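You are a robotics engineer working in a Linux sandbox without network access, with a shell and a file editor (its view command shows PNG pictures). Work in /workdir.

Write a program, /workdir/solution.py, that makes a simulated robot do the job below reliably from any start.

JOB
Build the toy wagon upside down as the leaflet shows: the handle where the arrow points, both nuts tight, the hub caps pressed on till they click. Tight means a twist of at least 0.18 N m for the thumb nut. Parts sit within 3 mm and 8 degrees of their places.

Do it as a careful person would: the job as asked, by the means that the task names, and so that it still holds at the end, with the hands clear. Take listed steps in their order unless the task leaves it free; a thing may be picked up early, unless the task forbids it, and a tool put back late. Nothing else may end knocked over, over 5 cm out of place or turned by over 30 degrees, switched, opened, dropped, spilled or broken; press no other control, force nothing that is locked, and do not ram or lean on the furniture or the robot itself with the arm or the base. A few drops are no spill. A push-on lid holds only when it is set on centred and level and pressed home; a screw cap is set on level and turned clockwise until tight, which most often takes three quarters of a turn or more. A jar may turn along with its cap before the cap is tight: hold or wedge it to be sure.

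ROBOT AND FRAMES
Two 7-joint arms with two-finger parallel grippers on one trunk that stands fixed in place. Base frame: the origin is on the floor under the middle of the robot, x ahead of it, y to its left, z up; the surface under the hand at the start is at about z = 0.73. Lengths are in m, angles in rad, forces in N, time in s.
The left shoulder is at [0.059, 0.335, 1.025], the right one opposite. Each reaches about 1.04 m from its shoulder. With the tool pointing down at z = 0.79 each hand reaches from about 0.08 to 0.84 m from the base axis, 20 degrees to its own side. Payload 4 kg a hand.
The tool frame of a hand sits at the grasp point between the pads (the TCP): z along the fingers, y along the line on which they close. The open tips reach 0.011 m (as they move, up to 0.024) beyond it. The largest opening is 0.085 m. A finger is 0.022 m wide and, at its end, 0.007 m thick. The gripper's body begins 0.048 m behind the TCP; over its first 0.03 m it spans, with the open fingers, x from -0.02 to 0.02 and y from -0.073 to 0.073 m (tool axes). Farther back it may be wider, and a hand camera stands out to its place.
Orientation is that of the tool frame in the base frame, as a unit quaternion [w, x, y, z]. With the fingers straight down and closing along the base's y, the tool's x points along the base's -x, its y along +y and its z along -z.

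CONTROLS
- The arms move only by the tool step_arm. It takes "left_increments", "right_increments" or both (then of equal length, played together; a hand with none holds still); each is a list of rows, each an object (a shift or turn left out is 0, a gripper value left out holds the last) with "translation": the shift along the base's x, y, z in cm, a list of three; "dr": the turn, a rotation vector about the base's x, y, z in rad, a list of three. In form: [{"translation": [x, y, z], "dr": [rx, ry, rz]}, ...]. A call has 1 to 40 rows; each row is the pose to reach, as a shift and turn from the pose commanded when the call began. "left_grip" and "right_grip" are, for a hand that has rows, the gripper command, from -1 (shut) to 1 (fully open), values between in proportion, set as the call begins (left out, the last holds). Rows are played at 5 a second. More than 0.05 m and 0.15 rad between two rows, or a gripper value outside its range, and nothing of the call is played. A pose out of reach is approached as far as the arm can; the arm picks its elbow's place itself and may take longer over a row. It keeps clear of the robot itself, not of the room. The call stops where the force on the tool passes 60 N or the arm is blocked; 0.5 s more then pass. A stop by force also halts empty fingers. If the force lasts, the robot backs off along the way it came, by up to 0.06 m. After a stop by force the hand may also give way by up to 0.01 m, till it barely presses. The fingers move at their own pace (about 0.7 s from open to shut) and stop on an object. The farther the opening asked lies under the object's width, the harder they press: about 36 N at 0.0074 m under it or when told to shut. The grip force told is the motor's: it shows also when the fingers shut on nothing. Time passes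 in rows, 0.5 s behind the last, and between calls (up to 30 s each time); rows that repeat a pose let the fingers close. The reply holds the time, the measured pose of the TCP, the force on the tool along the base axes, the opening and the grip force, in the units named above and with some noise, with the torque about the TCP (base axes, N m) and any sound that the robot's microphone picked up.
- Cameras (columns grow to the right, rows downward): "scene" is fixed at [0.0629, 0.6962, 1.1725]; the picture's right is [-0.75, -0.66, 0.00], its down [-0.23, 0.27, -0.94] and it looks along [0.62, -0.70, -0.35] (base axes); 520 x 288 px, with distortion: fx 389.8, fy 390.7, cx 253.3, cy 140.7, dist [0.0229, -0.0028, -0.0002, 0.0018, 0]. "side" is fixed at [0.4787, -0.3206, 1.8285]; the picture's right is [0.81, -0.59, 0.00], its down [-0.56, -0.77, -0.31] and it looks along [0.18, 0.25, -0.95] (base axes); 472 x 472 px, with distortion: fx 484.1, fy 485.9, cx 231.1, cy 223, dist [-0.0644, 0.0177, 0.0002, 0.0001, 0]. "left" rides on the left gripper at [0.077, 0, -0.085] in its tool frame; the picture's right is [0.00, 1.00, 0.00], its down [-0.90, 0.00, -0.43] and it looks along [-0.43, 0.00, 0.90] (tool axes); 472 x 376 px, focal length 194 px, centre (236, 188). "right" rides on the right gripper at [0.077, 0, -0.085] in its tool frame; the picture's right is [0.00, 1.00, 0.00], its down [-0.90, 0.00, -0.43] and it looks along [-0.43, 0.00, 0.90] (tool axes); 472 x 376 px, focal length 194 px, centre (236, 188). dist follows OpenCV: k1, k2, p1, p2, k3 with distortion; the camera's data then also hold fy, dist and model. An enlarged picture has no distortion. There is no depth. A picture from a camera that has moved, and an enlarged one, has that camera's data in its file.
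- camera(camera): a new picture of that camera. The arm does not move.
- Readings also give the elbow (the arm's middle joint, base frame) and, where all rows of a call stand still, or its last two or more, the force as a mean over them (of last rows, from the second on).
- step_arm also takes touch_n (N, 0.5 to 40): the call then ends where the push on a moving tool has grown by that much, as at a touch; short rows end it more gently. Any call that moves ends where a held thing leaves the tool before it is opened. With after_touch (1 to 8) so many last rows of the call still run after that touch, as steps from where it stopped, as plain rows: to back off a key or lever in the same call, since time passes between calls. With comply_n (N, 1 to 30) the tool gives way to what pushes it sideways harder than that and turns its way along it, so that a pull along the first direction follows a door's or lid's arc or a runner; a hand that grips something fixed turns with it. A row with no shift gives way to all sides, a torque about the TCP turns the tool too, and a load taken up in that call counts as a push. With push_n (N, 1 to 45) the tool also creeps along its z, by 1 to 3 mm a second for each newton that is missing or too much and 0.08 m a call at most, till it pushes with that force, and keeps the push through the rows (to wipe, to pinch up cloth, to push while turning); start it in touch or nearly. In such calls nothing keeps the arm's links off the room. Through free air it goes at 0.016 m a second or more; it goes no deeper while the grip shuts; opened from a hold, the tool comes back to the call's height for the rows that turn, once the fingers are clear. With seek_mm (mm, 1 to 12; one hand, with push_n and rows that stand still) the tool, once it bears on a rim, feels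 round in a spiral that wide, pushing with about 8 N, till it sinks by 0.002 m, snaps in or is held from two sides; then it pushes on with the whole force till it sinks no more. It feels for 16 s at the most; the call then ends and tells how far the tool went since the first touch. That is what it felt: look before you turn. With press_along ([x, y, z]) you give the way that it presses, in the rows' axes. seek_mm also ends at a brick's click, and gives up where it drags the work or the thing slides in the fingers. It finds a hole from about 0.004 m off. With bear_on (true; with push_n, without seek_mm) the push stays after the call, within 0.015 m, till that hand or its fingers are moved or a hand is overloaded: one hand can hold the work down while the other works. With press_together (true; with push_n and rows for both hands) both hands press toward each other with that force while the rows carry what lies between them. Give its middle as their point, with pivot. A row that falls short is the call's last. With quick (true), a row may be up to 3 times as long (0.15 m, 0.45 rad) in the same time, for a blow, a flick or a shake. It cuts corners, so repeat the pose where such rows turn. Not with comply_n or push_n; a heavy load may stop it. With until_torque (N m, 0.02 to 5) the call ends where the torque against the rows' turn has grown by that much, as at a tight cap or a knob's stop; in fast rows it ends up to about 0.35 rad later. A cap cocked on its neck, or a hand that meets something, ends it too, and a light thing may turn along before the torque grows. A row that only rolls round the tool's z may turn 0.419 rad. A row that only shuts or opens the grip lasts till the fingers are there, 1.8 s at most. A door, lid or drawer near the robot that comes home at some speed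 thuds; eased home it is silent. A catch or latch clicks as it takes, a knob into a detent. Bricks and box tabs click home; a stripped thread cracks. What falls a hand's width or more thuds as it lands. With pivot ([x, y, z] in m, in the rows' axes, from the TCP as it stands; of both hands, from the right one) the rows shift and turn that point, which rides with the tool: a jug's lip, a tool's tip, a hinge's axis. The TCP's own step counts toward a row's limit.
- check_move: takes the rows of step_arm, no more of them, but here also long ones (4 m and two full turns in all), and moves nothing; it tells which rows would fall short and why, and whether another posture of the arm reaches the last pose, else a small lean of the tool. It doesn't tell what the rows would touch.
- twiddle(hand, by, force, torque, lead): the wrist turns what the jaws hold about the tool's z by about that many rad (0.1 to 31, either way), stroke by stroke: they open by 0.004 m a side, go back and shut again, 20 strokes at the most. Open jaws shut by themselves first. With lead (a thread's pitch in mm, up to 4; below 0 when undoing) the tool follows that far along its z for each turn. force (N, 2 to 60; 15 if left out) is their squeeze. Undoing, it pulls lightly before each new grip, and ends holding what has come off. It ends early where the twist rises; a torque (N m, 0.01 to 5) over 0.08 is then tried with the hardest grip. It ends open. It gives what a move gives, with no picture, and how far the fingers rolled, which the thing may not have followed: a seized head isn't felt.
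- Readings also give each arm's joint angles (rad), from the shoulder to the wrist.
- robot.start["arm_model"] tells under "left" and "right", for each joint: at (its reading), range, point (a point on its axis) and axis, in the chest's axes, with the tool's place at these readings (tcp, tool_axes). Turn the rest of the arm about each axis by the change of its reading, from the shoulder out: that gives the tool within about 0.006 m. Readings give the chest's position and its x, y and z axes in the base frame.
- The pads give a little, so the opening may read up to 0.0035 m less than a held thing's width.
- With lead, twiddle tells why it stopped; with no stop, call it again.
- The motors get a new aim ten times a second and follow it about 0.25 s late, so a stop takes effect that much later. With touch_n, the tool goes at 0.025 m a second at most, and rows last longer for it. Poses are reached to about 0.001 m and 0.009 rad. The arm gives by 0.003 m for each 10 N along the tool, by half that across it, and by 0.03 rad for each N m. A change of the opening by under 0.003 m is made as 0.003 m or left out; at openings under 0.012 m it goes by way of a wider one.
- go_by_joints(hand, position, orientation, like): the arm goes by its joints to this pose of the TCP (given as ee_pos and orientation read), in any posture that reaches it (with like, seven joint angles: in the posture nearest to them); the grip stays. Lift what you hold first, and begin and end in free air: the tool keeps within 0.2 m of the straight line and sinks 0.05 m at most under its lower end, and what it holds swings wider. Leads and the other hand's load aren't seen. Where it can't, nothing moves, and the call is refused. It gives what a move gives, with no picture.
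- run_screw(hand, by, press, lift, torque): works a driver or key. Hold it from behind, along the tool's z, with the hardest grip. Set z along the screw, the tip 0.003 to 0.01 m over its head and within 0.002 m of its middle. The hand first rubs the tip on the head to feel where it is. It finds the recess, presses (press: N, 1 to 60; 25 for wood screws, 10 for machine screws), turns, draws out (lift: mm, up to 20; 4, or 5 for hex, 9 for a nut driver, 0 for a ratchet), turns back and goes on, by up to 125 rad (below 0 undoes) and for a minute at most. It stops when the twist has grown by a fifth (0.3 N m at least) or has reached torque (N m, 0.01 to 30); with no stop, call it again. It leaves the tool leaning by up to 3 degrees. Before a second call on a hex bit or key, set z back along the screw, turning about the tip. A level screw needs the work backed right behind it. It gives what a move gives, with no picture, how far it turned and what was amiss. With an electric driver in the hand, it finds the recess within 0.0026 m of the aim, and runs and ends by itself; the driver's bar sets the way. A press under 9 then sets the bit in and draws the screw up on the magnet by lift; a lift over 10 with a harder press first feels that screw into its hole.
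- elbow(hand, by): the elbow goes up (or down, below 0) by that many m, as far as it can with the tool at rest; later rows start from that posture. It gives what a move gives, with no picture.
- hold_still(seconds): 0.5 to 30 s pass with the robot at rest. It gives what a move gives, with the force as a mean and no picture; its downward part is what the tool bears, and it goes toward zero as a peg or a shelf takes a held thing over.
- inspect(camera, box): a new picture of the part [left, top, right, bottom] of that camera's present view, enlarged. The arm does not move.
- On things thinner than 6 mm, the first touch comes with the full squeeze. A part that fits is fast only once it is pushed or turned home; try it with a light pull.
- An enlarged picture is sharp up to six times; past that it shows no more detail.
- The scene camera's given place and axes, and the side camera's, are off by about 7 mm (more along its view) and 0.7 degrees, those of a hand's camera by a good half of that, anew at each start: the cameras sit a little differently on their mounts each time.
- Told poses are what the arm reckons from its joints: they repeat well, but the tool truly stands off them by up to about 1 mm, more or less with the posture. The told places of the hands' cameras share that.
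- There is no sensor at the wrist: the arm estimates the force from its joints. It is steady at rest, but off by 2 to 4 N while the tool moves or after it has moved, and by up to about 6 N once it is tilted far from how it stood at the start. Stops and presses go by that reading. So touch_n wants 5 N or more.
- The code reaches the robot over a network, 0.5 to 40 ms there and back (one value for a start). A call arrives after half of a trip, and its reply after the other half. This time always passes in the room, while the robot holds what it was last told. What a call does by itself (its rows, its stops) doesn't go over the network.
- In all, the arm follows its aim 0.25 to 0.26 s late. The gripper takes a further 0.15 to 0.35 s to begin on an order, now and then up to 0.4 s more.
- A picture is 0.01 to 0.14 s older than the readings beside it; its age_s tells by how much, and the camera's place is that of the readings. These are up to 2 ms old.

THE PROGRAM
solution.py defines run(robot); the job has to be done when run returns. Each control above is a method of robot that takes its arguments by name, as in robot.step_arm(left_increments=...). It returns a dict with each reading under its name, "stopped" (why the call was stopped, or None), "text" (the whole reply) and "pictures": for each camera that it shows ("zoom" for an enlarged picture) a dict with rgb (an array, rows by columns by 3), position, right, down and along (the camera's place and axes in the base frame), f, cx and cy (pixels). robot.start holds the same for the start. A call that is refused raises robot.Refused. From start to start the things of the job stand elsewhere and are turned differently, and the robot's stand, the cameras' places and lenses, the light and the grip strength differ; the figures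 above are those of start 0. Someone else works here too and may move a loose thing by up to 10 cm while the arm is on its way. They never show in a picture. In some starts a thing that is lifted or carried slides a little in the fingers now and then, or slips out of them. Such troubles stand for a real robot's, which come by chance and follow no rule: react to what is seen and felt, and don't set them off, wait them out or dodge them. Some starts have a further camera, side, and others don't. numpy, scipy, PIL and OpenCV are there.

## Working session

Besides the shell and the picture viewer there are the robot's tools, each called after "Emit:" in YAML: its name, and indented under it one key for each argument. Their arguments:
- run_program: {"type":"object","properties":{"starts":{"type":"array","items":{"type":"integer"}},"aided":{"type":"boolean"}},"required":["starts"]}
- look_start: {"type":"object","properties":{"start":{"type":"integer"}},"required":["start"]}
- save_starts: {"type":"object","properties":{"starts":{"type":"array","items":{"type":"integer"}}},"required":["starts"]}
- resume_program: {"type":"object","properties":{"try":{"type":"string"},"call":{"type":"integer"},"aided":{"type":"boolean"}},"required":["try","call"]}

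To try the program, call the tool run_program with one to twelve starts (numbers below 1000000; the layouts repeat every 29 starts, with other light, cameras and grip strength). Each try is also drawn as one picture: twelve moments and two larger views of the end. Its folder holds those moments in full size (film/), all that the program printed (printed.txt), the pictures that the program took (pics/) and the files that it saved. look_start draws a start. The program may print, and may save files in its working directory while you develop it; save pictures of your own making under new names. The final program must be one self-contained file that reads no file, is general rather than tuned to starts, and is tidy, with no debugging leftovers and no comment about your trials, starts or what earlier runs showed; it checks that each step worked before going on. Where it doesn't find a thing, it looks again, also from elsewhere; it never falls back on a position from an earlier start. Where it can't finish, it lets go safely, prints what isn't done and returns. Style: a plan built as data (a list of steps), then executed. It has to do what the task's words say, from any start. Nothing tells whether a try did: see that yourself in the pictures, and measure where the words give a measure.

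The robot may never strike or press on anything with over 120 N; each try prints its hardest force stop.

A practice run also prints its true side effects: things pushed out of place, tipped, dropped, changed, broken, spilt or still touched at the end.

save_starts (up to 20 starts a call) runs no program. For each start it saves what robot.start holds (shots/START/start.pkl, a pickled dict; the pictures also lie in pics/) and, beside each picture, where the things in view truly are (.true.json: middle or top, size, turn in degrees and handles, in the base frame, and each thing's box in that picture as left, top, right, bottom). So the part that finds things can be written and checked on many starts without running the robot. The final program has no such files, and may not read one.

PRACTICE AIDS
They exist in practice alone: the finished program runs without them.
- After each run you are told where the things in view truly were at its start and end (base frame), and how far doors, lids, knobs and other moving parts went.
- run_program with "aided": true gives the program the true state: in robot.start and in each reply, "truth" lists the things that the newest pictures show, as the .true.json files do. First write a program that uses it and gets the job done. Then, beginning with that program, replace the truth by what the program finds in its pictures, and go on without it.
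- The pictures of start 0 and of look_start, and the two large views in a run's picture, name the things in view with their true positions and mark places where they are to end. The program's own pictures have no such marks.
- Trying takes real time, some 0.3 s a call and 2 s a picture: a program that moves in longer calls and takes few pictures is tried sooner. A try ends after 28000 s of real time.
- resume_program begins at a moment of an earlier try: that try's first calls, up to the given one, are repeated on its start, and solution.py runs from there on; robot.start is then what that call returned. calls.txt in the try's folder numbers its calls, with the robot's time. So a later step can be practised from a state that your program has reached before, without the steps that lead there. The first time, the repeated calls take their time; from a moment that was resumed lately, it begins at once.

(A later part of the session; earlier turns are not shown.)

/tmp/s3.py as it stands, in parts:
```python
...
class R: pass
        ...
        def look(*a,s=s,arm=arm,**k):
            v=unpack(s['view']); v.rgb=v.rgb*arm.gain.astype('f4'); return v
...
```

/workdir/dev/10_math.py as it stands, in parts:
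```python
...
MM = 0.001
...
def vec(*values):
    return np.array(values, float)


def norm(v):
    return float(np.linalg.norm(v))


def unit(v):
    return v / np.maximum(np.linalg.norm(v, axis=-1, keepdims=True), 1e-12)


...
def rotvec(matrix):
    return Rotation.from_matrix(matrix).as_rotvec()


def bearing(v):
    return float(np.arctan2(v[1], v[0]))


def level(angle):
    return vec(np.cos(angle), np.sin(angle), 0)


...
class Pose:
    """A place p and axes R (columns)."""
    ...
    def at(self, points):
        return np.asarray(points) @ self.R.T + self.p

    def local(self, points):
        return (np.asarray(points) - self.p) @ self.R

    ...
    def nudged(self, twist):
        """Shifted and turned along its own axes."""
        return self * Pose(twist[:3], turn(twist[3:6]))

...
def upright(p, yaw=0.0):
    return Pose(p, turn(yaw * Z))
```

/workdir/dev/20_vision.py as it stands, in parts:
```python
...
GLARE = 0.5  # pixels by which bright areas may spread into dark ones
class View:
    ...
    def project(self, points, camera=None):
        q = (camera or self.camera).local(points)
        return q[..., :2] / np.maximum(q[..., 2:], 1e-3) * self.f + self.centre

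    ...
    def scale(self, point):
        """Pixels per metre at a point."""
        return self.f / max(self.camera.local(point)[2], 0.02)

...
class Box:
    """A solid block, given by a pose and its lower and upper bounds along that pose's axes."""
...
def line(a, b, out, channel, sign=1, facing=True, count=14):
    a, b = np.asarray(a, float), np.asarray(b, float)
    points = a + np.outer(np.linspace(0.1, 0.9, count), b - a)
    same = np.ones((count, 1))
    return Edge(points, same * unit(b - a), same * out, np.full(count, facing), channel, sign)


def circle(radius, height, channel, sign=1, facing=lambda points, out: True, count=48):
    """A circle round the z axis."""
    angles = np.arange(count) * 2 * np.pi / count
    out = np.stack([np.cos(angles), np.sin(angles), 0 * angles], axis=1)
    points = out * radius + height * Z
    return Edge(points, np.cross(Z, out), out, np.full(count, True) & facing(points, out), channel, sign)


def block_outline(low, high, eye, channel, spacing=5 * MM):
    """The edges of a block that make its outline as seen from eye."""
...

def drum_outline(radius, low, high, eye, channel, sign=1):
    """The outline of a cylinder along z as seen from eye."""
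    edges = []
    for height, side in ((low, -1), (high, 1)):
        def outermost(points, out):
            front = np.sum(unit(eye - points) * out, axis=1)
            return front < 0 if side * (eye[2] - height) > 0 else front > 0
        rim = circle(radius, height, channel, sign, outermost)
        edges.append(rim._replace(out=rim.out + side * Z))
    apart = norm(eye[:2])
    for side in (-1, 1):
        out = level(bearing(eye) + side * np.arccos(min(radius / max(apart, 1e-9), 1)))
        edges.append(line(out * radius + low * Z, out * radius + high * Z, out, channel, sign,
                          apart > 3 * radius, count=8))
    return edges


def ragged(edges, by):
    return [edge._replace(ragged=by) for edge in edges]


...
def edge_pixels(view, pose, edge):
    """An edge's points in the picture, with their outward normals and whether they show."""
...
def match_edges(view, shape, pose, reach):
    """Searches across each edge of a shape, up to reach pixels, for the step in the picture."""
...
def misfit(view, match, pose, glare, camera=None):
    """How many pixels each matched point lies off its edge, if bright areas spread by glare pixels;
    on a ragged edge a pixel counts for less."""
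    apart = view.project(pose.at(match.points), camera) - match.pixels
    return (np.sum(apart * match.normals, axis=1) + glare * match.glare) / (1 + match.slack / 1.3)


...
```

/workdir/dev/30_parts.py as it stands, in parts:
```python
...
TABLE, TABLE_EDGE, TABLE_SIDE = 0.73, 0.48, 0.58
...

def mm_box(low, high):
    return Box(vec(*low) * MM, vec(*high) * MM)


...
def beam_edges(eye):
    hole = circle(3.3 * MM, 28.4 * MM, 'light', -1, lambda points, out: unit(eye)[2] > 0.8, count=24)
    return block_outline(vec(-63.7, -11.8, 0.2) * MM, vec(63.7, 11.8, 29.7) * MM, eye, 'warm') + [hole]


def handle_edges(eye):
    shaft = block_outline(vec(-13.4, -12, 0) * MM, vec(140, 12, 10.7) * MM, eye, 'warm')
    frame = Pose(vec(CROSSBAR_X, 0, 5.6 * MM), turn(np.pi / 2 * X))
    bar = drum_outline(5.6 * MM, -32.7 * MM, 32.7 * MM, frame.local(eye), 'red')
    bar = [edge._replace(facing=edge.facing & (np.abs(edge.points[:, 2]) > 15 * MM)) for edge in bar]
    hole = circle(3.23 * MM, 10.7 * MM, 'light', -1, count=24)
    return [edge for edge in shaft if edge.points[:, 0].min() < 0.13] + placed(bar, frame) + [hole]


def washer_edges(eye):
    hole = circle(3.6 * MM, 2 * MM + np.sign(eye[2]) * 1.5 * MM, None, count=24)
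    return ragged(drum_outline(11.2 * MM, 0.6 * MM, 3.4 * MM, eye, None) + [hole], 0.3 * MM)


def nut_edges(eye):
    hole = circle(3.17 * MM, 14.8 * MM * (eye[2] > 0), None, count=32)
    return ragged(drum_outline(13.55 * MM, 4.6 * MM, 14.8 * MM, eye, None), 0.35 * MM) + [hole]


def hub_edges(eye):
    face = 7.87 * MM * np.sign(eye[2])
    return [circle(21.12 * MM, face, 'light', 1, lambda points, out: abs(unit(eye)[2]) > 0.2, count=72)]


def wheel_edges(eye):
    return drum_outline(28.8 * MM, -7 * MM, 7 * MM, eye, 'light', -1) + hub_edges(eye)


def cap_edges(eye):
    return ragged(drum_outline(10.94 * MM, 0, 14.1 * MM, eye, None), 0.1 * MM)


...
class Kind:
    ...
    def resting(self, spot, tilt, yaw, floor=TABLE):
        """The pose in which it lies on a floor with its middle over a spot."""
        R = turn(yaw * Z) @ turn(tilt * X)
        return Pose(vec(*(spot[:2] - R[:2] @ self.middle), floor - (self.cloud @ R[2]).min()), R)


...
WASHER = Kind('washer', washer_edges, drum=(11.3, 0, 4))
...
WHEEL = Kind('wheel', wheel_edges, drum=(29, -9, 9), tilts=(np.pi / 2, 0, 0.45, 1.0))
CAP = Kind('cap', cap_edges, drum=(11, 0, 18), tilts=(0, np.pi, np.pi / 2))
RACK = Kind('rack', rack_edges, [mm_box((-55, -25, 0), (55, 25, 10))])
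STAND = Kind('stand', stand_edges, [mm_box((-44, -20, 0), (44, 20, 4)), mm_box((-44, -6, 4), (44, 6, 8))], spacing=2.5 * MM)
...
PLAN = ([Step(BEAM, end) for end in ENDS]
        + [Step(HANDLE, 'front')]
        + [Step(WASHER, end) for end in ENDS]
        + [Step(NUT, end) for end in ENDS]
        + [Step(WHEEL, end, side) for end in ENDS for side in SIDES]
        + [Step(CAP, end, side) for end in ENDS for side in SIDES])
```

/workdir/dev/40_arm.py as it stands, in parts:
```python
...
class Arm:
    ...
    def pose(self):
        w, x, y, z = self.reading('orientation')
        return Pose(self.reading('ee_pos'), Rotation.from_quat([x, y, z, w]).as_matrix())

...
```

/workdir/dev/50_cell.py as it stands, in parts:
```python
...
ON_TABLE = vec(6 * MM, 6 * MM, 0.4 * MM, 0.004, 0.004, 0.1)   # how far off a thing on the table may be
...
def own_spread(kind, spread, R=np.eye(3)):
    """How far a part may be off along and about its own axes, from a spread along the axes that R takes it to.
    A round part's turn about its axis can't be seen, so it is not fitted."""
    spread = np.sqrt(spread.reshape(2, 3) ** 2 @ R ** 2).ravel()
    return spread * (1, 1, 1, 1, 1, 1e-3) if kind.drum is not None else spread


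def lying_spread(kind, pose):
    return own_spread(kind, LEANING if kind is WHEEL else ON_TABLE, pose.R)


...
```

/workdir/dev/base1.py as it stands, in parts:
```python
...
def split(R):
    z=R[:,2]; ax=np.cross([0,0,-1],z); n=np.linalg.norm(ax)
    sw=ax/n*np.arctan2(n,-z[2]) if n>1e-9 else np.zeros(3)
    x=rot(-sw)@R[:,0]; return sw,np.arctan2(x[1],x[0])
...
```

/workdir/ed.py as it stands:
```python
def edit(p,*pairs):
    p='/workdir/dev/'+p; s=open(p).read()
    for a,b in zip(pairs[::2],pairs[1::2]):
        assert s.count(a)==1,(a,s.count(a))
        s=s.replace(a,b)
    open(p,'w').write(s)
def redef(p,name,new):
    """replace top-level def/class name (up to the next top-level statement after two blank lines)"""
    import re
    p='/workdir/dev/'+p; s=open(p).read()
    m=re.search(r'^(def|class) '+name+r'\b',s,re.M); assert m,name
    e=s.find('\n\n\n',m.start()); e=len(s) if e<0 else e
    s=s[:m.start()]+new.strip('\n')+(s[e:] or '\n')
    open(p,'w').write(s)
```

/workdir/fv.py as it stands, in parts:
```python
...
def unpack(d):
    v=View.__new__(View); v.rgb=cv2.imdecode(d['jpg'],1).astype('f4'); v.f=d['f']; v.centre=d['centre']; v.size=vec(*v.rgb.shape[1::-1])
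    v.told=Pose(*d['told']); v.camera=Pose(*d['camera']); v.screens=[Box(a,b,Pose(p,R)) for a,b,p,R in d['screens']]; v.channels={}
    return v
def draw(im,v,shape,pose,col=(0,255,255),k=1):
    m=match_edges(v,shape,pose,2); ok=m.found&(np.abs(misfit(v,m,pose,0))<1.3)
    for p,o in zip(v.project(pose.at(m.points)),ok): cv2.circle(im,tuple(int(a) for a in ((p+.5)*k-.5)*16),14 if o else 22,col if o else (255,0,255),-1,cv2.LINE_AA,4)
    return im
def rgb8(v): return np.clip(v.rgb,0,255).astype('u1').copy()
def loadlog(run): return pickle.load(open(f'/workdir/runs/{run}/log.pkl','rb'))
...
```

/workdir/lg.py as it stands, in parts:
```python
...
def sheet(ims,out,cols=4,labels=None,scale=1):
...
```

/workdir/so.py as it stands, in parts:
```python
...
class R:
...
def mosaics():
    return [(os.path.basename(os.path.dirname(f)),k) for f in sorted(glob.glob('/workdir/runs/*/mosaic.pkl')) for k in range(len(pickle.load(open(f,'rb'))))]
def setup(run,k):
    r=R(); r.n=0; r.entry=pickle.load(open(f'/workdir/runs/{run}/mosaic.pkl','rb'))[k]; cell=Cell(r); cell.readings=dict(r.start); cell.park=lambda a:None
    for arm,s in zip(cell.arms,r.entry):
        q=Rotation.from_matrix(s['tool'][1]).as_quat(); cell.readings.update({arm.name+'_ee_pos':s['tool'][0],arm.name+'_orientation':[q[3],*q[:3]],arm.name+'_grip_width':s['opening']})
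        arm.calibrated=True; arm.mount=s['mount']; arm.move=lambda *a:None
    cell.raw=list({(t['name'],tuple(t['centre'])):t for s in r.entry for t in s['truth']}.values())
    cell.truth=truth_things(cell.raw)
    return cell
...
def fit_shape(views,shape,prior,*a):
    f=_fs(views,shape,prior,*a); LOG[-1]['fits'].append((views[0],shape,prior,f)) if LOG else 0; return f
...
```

View /tmp/a.png

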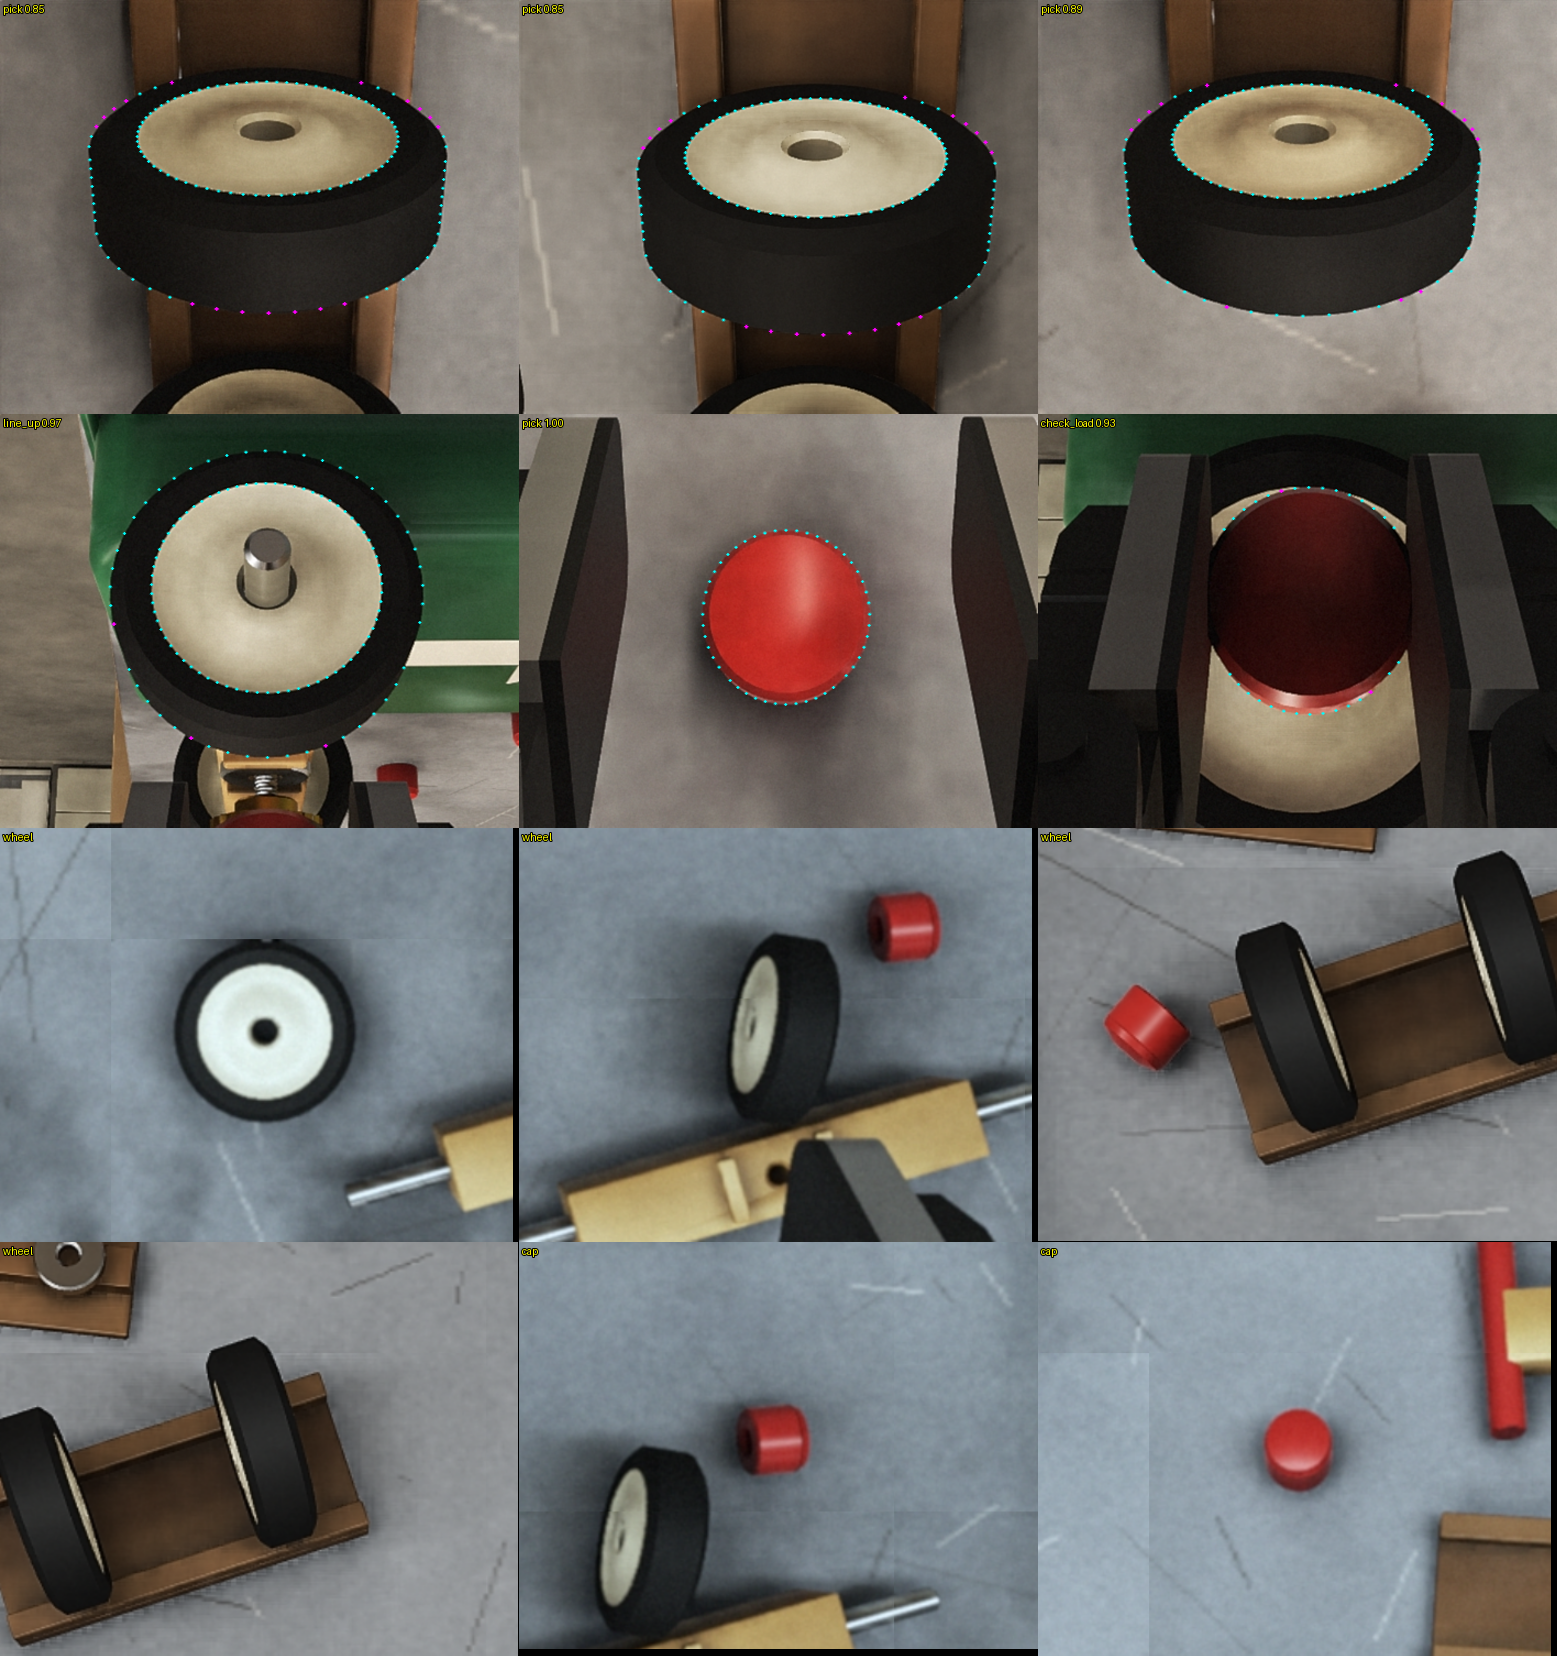

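```bash
cd /workdir && python - <<'EOF'
from ed import *
redef('20_vision.py','drum_outline','''
def lathe_outline(profile, eye, channel, sign=1):
    """The outline of a turned, convex shape as seen from eye; profile lists the radius and height of its rims."""
    radii, heights = np.transpose(profile)
    edges = []
    for radius, height in profile:
        rim = circle(radius, height, channel, sign)
        normal = unit(np.cross(rim.along, rim.points - eye))
        normal *= np.sign(np.sum(normal * (rim.points - heights.mean() * Z), axis=1, keepdims=True))
        extent = np.max(np.outer(np.hypot(*normal.T[:2]), radii) + np.outer(normal[:, 2], heights), axis=1)
        edges.append(rim._replace(out=normal, facing=np.sum(normal * rim.points, axis=1) > extent - 0.02 * MM))
    radius, apart = radii.max(), norm(eye[:2])
    low, high = heights[radii == radius]
    for side in (-1, 1):
        out = level(bearing(eye) + side * np.arccos(min(radius / max(apart, 1e-9), 1)))
        edges.append(line(out * radius + low * Z, out * radius + high * Z, out, channel, sign,
                          apart > 3 * radius, count=8))
    return edges
''')
edit('30_parts.py',
"drum_outline(5.6 * MM, -32.7 * MM, 32.7 * MM, frame.local(eye), 'red')","lathe_outline(mm((5.6, -32.7), (5.6, 32.7)), frame.local(eye), 'red')",
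"drum_outline(11.2 * MM, 0.6 * MM, 3.4 * MM, eye, None)","lathe_outline(mm((11.2, 0.6), (11.2, 3.4)), eye, None)",
"drum_outline(13.55 * MM, 4.6 * MM, 14.8 * MM, eye, None)","lathe_outline(mm((13.55, 4.6), (13.55, 14.8)), eye, None)",
"drum_outline(28.8 * MM, -7 * MM, 7 * MM, eye, 'light', -1)","lathe_outline(mm((26, -9), (28.8, -6.5), (28.8, 6.5), (26, 9)), eye, 'light', -1)",
"drum_outline(10.94 * MM, 0, 14.1 * MM, eye, None)","lathe_outline(mm((10.94, 0), (10.94, 14.1)), eye, None)",
"def mm_box(low, high):\n    return Box(vec(*low) * MM, vec(*high) * MM)","def mm_box(low, high):\n    return Box(*mm(low, high))")
edit('10_math.py',"def norm(v):","def mm(*values):\n    return vec(*values) * MM\n\n\ndef norm(v):")
EOF
cat > /workdir/shapefit.py <<'EOF'
"""Fit shape parameters (mm) on many (views, pose, spread)."""
def shapefit(make,x0,data,rounds=4,sig=1.0,reach=0):
    x=np.array(x0,float); poses=[d[1] for d in data]
    for it in range(rounds):
        A=np.eye(len(x))/sig**2; b=(x-np.array(x0))/sig**2; sup=[]
        for i,(v,prior,spread) in enumerate(data):
            shape=make(x); f=fit_shape([v],shape,prior if it==0 else Pose(poses[i].p,poses[i].R),spread,reach if it==0 else 0); poses[i]=pose=f.pose; sup.append(f.support)
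            if f.support<.3: continue
            eye=pose.local(v.camera.p); E=shape(eye); seen=np.concatenate([edge_pixels(v,pose,e)[2] for e in E]); m=match_edges(v,shape,pose,4 if it<2 else 2.5)
            t0=np.concatenate([prior.local(pose.p),rotvec(prior.R.T@pose.R)])
            def err(y,t): return misfit(v,m._replace(points=np.concatenate([e.points for e in make(y)(eye)])[seen]),prior.nudged(t0+t[:6]),t[6])
            e=err(x,np.zeros(7)); Jx=np.stack([(err(x+1e-3*d,np.zeros(7))-e)/1e-3 for d in np.eye(len(x))],1); Jt=np.stack([(err(x,1e-6*d)-e)/1e-6 for d in np.eye(7)],1)
            w=.5*m.found/(1+(e/1.0)**2); s=np.append(spread,GLARE)
            T=Jt.T@(w[:,None]*Jt)+np.diag(s**-2.); C=Jx.T@(w[:,None]*Jt); gt=Jt.T@(w*e)+np.append(t0,0)/s**2
            A+=Jx.T@(w[:,None]*Jx)-C@np.linalg.solve(T,C.T); b+=Jx.T@(w*e)-C@np.linalg.solve(T,gt)
        print(it,'support',np.round(np.percentile(sup,[0,10,50,90]),2),x); x=x-np.linalg.solve(A,b)
    print('final',x,'+-',np.sqrt(np.diag(np.linalg.inv(A)))); return x,poses,sup
EOF
cat > /tmp/w1.py <<'EOF'
exec(open('/workdir/so.py').read().split("LOG=[]")[0]); exec(open('/workdir/shapefit.py').read())
data=[]
for run in ('022_start43','022_start37','022_start47'):
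    for f in loadlog(run)['fits']:
        if f['shape']=='wheel_edges': data.append((unpack(f['view']),Pose(*f['pose']),own_spread(WHEEL,vec(2*MM,2*MM,.5*MM,.03,.03,.03),f['pose'][1])))
n1=len(data)
for run,k in mosaics():
    if k: continue
    cell=setup(run,k)
    for t in cell.truth:
        if t.kind is WHEEL:
            arm=cell.arms[int(t.pose.p[1]<0)]; v=arm.look(t.cloud,margin=6*MM); data.append((v,t.pose,own_spread(WHEEL,vec(2*MM,2*MM,.5*MM,.01,.01,.03),t.pose.R)))
def make(x):
    def shape(eye):
        r1,z1,r2,z2,rh,zh,rl,zl=x; s=np.sign(eye[2]); ok=abs(unit(eye)[2])>0.12
        far=circle(rh*MM,s*zh*MM,'light',1,lambda p,o: ok&(o@eye<0),count=72); near=circle(rl*MM,s*zl*MM,'light',1,lambda p,o: ok&(o@eye>=0),count=72)
        return lathe_outline(mm((r2,-z2),(r1,-z1),(r1,z1),(r2,z2)),eye,'light',-1)+[far,near]
    return shape
x,poses,sup=shapefit(make,[28.8,6.5,26,9,21.12,7.87,21.12,8.5],data,6,reach=3*MM)
print(np.round(sup[:n1],2)); print(np.round(sup[n1:],2))
I=list(range(0,6))+list(range(n1,n1+18))
sheet([draw(rgb8(data[i][0]),data[i][0],make(x),poses[i]) for i in I],'/tmp/a.png',6,['%.2f'%sup[i] for i in I],.55)
EOF
python /tmp/w1.py
```

```text
0 support [0.86 0.88 0.92 0.99] [28.8   6.5  26.    9.   21.12  7.87 21.12  8.5 ]
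1 support [0.86 0.9  0.97 0.99] [28.92  6.48 25.9   9.   21.04  8.12 21.05  8.05]
2 support [0.86 0.9  0.97 0.99] [28.93  6.47 25.88  9.   21.04  8.13 21.06  8.03]
3 support [0.86 0.9  0.97 0.99] [28.93  6.47 25.88  9.   21.04  8.13 21.06  8.03]
4 support [0.86 0.9  0.97 0.99] [28.93  6.47 25.88  9.   21.04  8.13 21.06  8.03]
5 support [0.86 0.9  0.97 0.99] [28.93  6.47 25.88  9.   21.04  8.13 21.06  8.03]
final [28.93  6.47 25.88  9.   21.04  8.13 21.06  8.03] +- [0.02 0.03 0.07 0.05 0.03 0.03 0.02 0.03]
[0.94 0.91 0.91 0.94 0.88 0.88 0.99 0.9  0.9  0.98 0.98 0.98 0.98 0.9  0.96 0.9  0.95 0.92 0.92 0.94 0.99 0.99 1.   0.89 0.89 0.97 0.92 0.92 0.98 0.92 0.98 0.9  0.94 0.92 0.92 0.97 0.9  0.9  0.99
 0.92 0.92 0.99 0.97 0.97 0.98 0.91 0.98 0.87]
[0.96 0.99 0.99 0.98 1.   0.99 1.   0.99 0.98 0.99 0.98 0.98 0.99 1.   0.93 0.95 0.98 1.   0.98 0.86 0.98 1.   0.98 0.99 1.   0.99 0.99 0.88]
```

View /tmp/a.png

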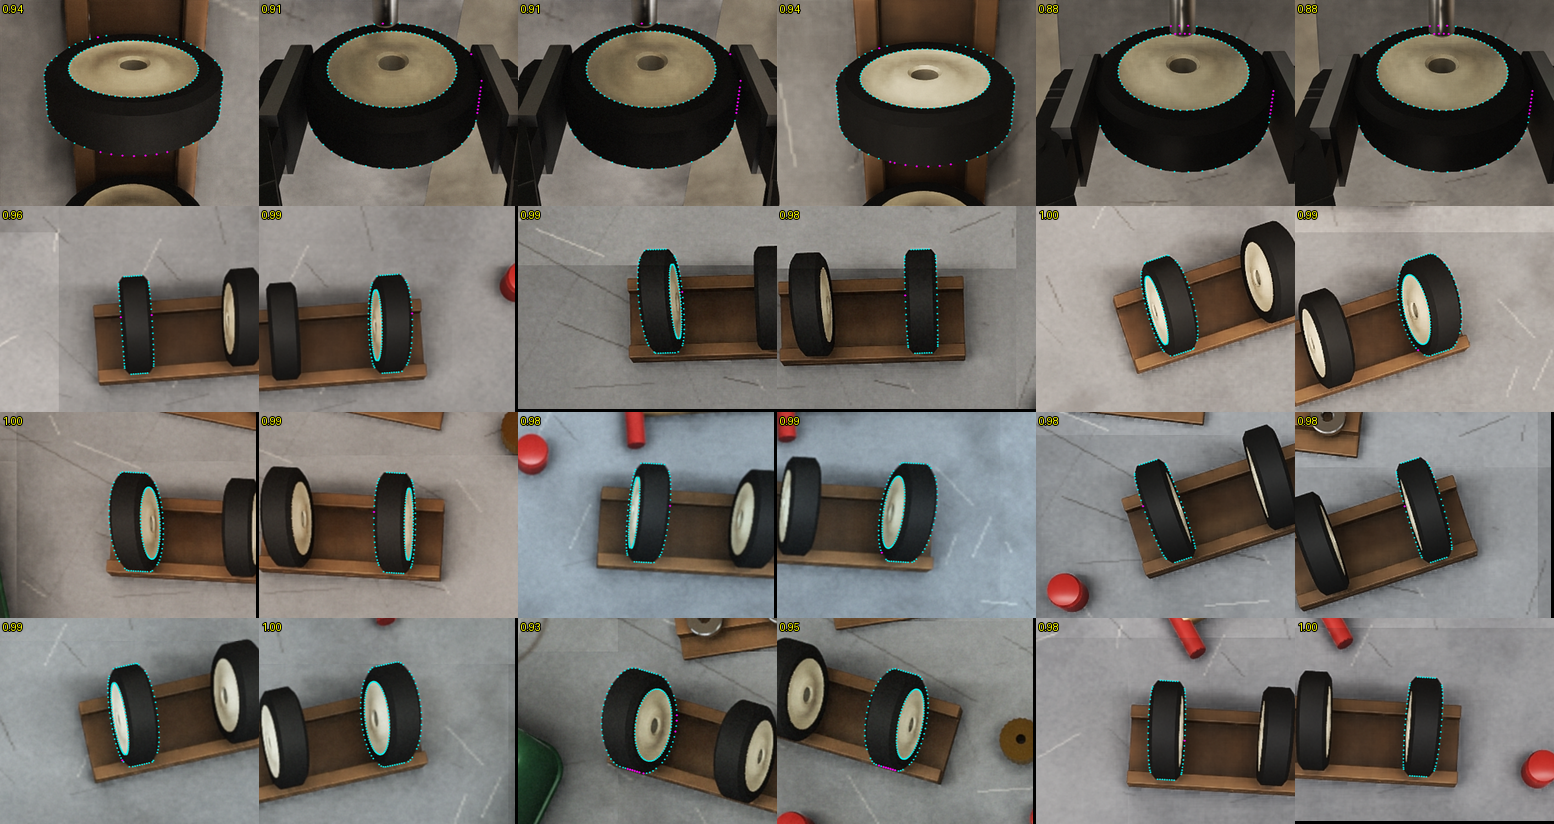

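```bash
cd /workdir && python - <<'EOF'
from ed import *
redef('30_parts.py','hub_edges','''
def wheel_edges(eye):
    hub = circle(21.05 * MM, 8.08 * MM * np.sign(eye[2]), 'light', 1, abs(unit(eye)[2]) > 0.12, count=72)
    return lathe_outline(mm((25.88, -9), (28.93, -6.47), (28.93, 6.47), (25.88, 9)), eye, 'light', -1) + [hub]
XXX''')
s=open('dev/30_parts.py').read(); i=s.index('XXX'); j=s.index('def cap_edges'); s=s[:i]+'\n\n'+s[j:]
s=s.replace("lambda points, out: unit(eye)[2] > 0.8","unit(eye)[2] > 0.8"); open('dev/30_parts.py','w').write(s)
edit('20_vision.py',"sign=1, facing=lambda points, out: True, count=48","sign=1, facing=True, count=48","np.full(count, True) & facing(points, out)","np.full(count, facing)")
EOF
grep -n "hub_edges" dev/[0-9]*.py; cat > /tmp/v3.py <<'EOF'
exec(open('/workdir/so.py').read().split("LOG=[]")[0])
ims=[];L=[]
def crop(v,c,half):
    p=v.project(c); s=v.scale(c)*half; M=np.array([[150/s,0,150-p[0]*150/s],[0,150/s,150-p[1]*150/s]]); return np.clip(cv2.warpAffine(v.rgb,M,(300,300),flags=cv2.INTER_CUBIC),0,255)
for e in loadlog('022_start43')['exams']:
    st=PLAN[e['step']]
    if st.kind is CAP and e['on']: ims.append(crop(unpack(e['views'][0]),Pose(*e['pose']).at(9*MM*Z),20*MM)); L.append(str(st))
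for run,k in mosaics():
    if not k: continue
    cell=setup(run,k)
    for t in cell.raw:
        if t['name']=='hub cap' and t['tilt']>20:
            c=vec(*t['centre']); arm=cell.arms[int(c[1]<0)]; ims.append(crop(arm.look(c[None]),c,20*MM)); L.append('%s %s'%(t['yaw'],t['tilt']))
cell=setup('023_start29',0)
for t in cell.truth:
    if t.kind in (CAP,WASHER): arm=cell.arms[int(t.pose.p[1]<0)]; ims.append(crop(arm.look(t.cloud),t.middle,20*MM)); L.append('')
sheet(ims,'/tmp/a.png',5,L)
EOF
python /tmp/v3.py
```

```text
(no output)
```

View /tmp/a.png

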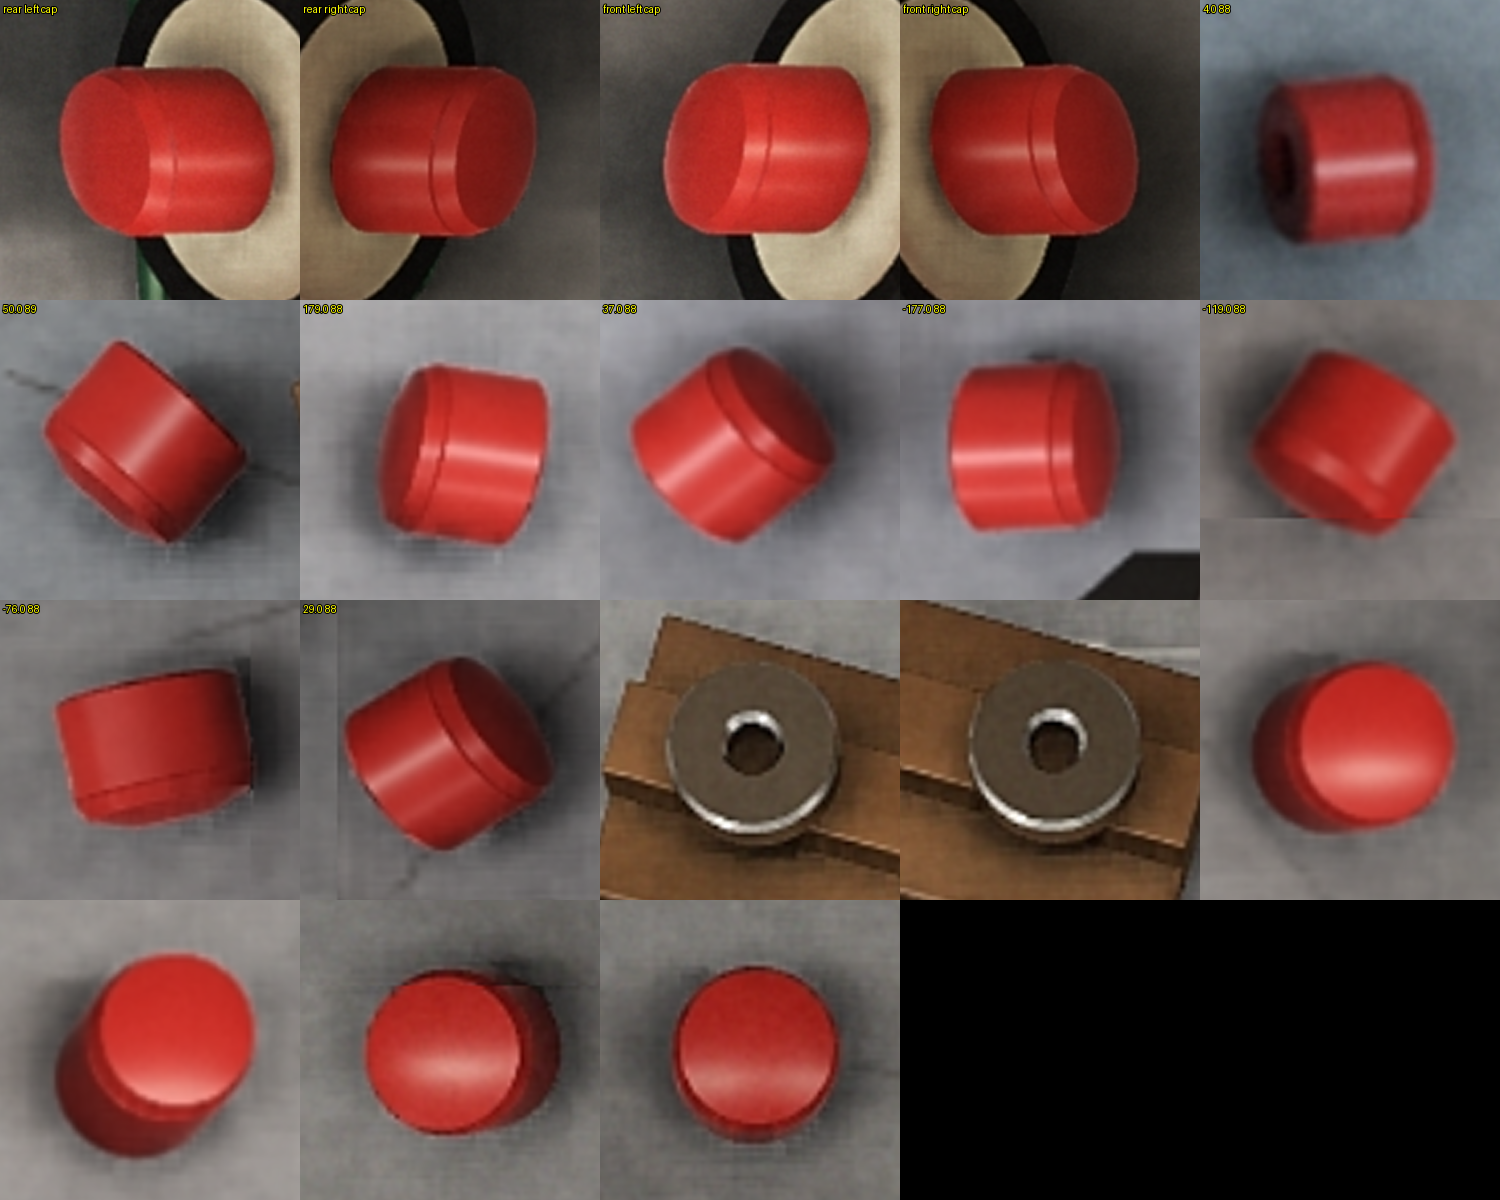

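```bash
cd /workdir && cat > /tmp/w2.py <<'EOF'
exec(open('/workdir/so.py').read().split("LOG=[]")[0]); exec(open('/workdir/shapefit.py').read())
data=[]
for run in ('022_start43','022_start37','022_start47'):
    Lg=loadlog(run)
    for f in Lg['fits']:
        if f['shape']=='cap_edges' and f['who']=='pick': data.append((unpack(f['view']),Pose(*f['pose']),lying_spread(CAP,Pose(*f['pose']))))
    for e in Lg['exams']:
        if PLAN[e['step']].kind is CAP and e['on']: data.append((unpack(e['views'][0]),Pose(*e['pose']),own_spread(CAP,vec(.7*MM,.7*MM,2*MM,.02,.02,.1))))
n1=len(data)
def make(x):
    def shape(eye):
        r1,z0,z1,r2,z2,r3,z3,rh=x
        return ragged(lathe_outline(mm((r1,z0),(r1,z1),(r2,z2),(r3,z3)),eye,None),.1*MM)+[circle(rh*MM,0,'red',-1,unit(eye)[2]<-.2,count=24)]
    return shape
x0=[10.94,0,14,10,16.5,5,17.7,4.5]
for run,k in mosaics():
    cell=setup(run,k)
    for t in cell.raw:
        if t['name']=='hub cap':
            c=vec(*t['centre']); arm=cell.arms[int(c[1]<0)]; v=arm.look(c[None],margin=20*MM)
            if t['tilt']>20:
                P=[CAP.resting(c,np.pi/2,a) for a in np.arange(24)*np.pi/12]
                fs=[fit_shape([v],make(x0),p,lying_spread(CAP,p),2*MM) for p in P]; f=max(fs,key=lambda f:f.support); p=CAP.resting(f.pose.at(CAP.middle),np.pi/2,f.pose.yaw)
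                print(t['yaw'],np.degrees(bearing(p.z)).round(),np.round([f.support for f in fs],2)); data.insert(n1,(v,p,lying_spread(CAP,p)))
            else: p=CAP.resting(c,0,0); data.append((v,p,lying_spread(CAP,p)))
x,poses,sup=shapefit(make,x0,data,6,sig=.5,reach=3*MM)
print(np.round(sup[:n1],2)); print(np.round(sup[n1:],2))
I=list(range(2,6))+list(range(n1,n1+11))
def crop(im,v,c):
    p=v.project(c); s=v.scale(c)*20*MM; M=np.array([[150/s,0,150-p[0]*150/s],[0,150/s,150-p[1]*150/s]]); return cv2.warpAffine(im,M,(300,300),flags=cv2.INTER_CUBIC)
sheet([crop(draw(rgb8(data[i][0]),data[i][0],make(x),poses[i]),data[i][0],poses[i].at(9*MM*Z)) for i in I],'/tmp/a.png',5,['%.2f'%sup[i] for i in I])
EOF
python /tmp/w2.py
```

```text
4.0 4.0 [0.47 0.43 0.33 0.38 0.29 0.44 0.66 0.55 0.41 0.51 0.38 0.42 0.61 0.43 0.47 0.28 0.38 0.43 0.64 0.48 0.34 0.39 0.33 0.3 ]
50.0 138.0 [0.43 0.37 0.77 0.78 0.69 0.45 0.28 0.35 0.39 0.41 0.38 0.36 0.28 0.38 0.97 1.   1.   0.44 0.34 0.45 0.36 0.34 0.36 0.36]
179.0 79.0 [0.57 0.44 0.39 0.31 0.3  0.44 0.42 0.33 0.41 0.4  0.78 0.83 0.77 0.57 0.33 0.23 0.53 0.59 0.61 0.42 0.33 0.43 0.82 0.79]
37.0 -53.0 [0.38 0.55 0.8  0.77 0.67 0.26 0.34 0.51 0.57 0.44 0.42 0.32 0.41 0.36 0.55 0.59 0.53 0.38 0.32 0.46 0.55 0.61 0.6  0.28]
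-177.0 -88.0 [0.86 0.8  0.55 0.4  0.5  0.45 0.62 0.64 0.38 0.26 0.38 0.56 0.57 0.57 0.3  0.35 0.51 0.46 0.57 0.45 0.28 0.32 0.47 0.75]
-119.0 142.0 [0.35 0.25 0.39 0.53 0.56 0.73 0.39 0.32 0.48 0.59 0.67 0.59 0.33 0.41 0.57 0.82 0.82 0.66 0.56 0.39 0.4  0.42 0.49 0.49]
-76.0 -169.0 [0.5  0.47 0.36 0.33 0.33 0.53 0.66 0.72 0.77 0.25 0.28 0.36 0.42 0.49 0.4  0.43 0.39 0.37 0.97 0.97 0.95 0.4  0.36 0.33]
29.0 -58.0 [0.44 0.81 0.92 0.88 0.57 0.34 0.33 0.41 0.58 0.59 0.43 0.24 0.38 0.56 0.58 0.59 0.33 0.39 0.36 0.57 0.77 0.77 0.77 0.44]
0 support [0.65 0.67 0.92 1.  ] [10.94  0.   14.   10.   16.5   5.   17.7   4.5 ]
1 support [0.71 0.88 1.   1.  ] [10.88  0.9  14.32  9.81 16.68  5.07 18.59  4.5 ]
2 support [0.71 0.88 1.   1.  ] [10.86  0.98 14.45  9.98 16.37  5.02 18.64  4.5 ]
3 support [0.71 0.89 1.   1.  ] [10.86  1.   14.48 10.02 16.34  5.04 18.66  4.5 ]
4 support [0.71 0.9  1.   1.  ] [10.86  1.02 14.49 10.03 16.33  5.06 18.68  4.5 ]
5 support [0.71 0.9  1.   1.  ] [10.86  1.02 14.49 10.03 16.34  5.06 18.69  4.5 ]
final [10.86  1.03 14.49 10.02 16.34  5.06 18.69  4.5 ] +- [0.02 0.2  0.23 0.1  0.23 0.37 0.22 0.5 ]
[1.   1.   1.   1.   1.   1.   1.   0.98 1.   1.   1.   1.   1.   1.   1.   1.   1.   1.   1.   1.   1.   1.   1.   0.98 1.  ]
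[1.   0.97 0.97 1.   1.   1.   1.   0.71 0.91 1.   0.94 0.85 1.   0.9  0.91 0.94 0.98 1.   0.99 1.   0.97 0.95 0.91 0.71 1.   1.   0.97 0.95 0.98 1.   0.92 0.95 1.   1.   0.95 0.92 0.84 0.83 0.86
 1.  ]
```

View /tmp/a.png

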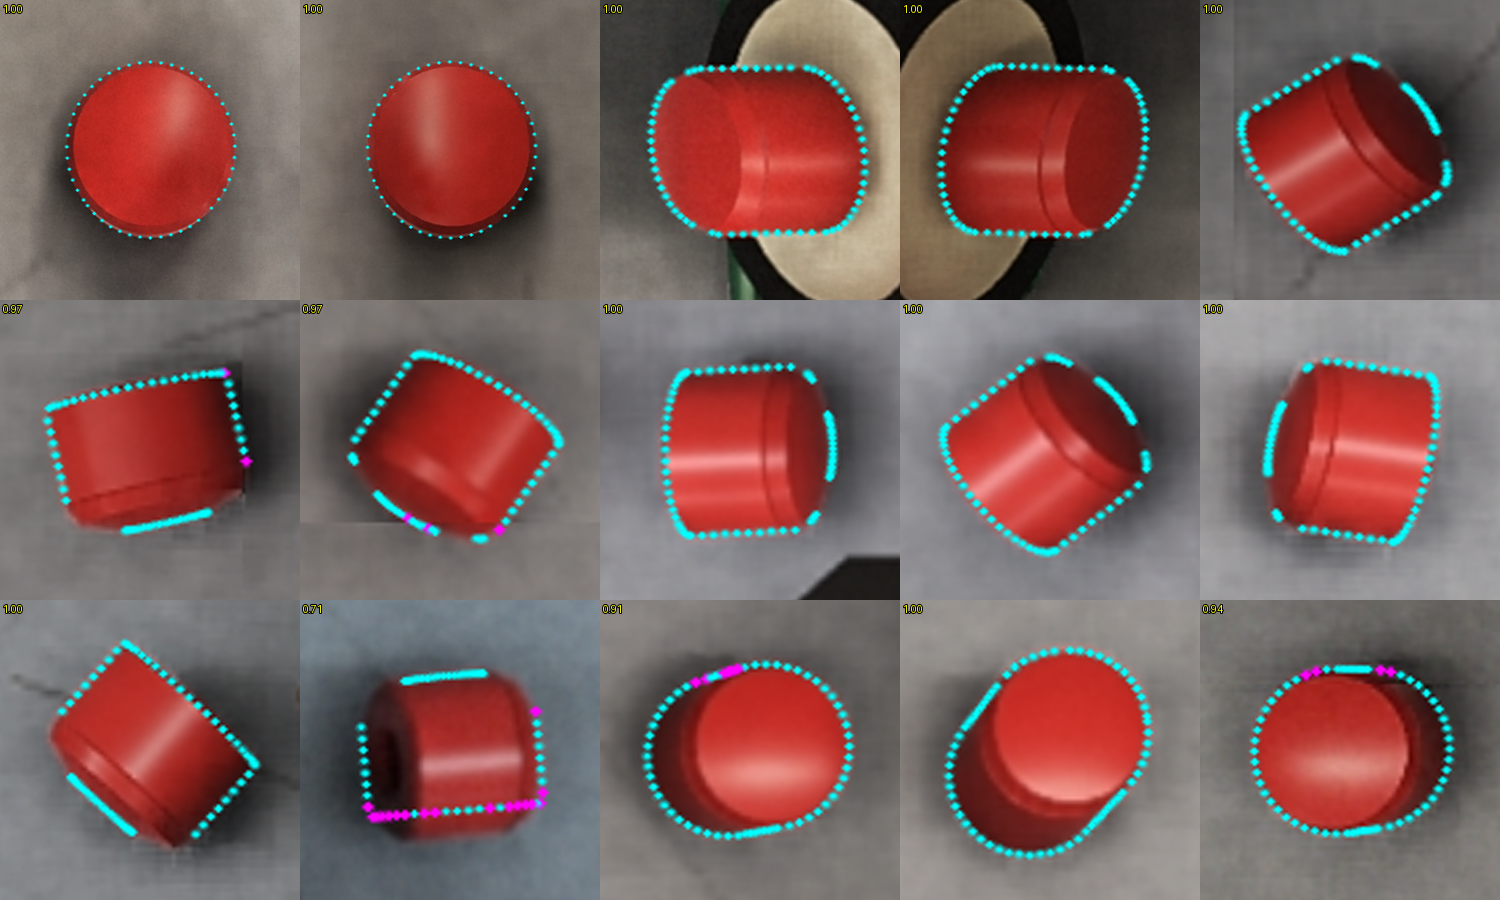

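```bash
cd /workdir && python - <<'EOF'
from ed import *
redef('30_parts.py','cap_edges','''
def cap_edges(eye):
    hole = circle(4.5 * MM, 0, 'red', -1, unit(eye)[2] < -0.2, count=24)
    return ragged(lathe_outline(mm((10.94, 0), (10.94, 14.1), (10.05, 15.7), (5, 18)), eye, None) + [hole], 0.1 * MM)
''')
EOF
cat > /tmp/w3.py <<'EOF'
exec(open('/workdir/so.py').read().split("LOG=[]")[0]); exec(open('/workdir/shapefit.py').read())
R_,S_=[],[]
for run,k in mosaics():
    if k: continue
    cell=setup(run,k)
    for kind, fix, side,D in ((WHEEL, RACK, 1,R_), (WHEEL, RACK, -1,R_), (WASHER, STAND, 0,S_)):
        T=[t for t in cell.truth if t.kind is kind and t.pose.p[1] * side >= 0]; a, b = [t.pose.p for t in T]
        p=upright(vec(*(a + b)[:2] / 2, TABLE), bearing(b - a)); arm=cell.arms[int(p.p[1]<0)]
        v=arm.look(p.at(fix.cloud),margin=12*MM); v.screens=[x for t in T for x in t.boxes]; D.append((v,p,ON_TABLE)); print(fix.name,norm(a-b).round(4),a[2],end='; ')
def bars(blocks,eye):
    """outline of several blocks: the edges of each that no other hides or backs"""
    return [e for lo,hi in blocks for e in block_outline(lo,hi,eye,'warm')]
def rack(x):
    def shape(eye):
        l,w,h,h2=x
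        return block_outline(*mm((-l,-w,h),(l,w,h2)),eye,'warm',20*MM)[:4]+block_outline(*mm((-l,-w,0),(l,w,h)),eye,'warm',20*MM)[4:8]
    return shape
def block(x):
    return lambda eye: block_outline(*mm((-x[0],-x[1],0),(x[0],x[1],x[2])),eye,'warm',1*MM)
out=[]
for D,make,x0 in ((R_,block,[57,26,8]),(S_,block,[43,19,4])):
    x,poses,sup=shapefit(make,x0,D,6,sig=3,reach=3*MM); print(np.round(sup,2))
    out+=[draw(rgb8(D[i][0]),D[i][0],make(x),poses[i]) for i in range(6)]
sheet(out,'/tmp/a.png',4,None,.83)
EOF
python /tmp/w3.py
```

```text
Traceback (most recent call last):
  File "/tmp/w3.py", line 9, in <module>
    v=arm.look(p.at(fix.cloud),margin=12*MM); v.screens=[x for t in T for x in t.boxes]; D.append((v,p,ON_TABLE)); print(fix.name,norm(a-b).round(4),a[2],end='; ')
                                                                                                                                  ^^^^^^^^^^^^^^^
AttributeError: 'float' object has no attribute 'round'
```

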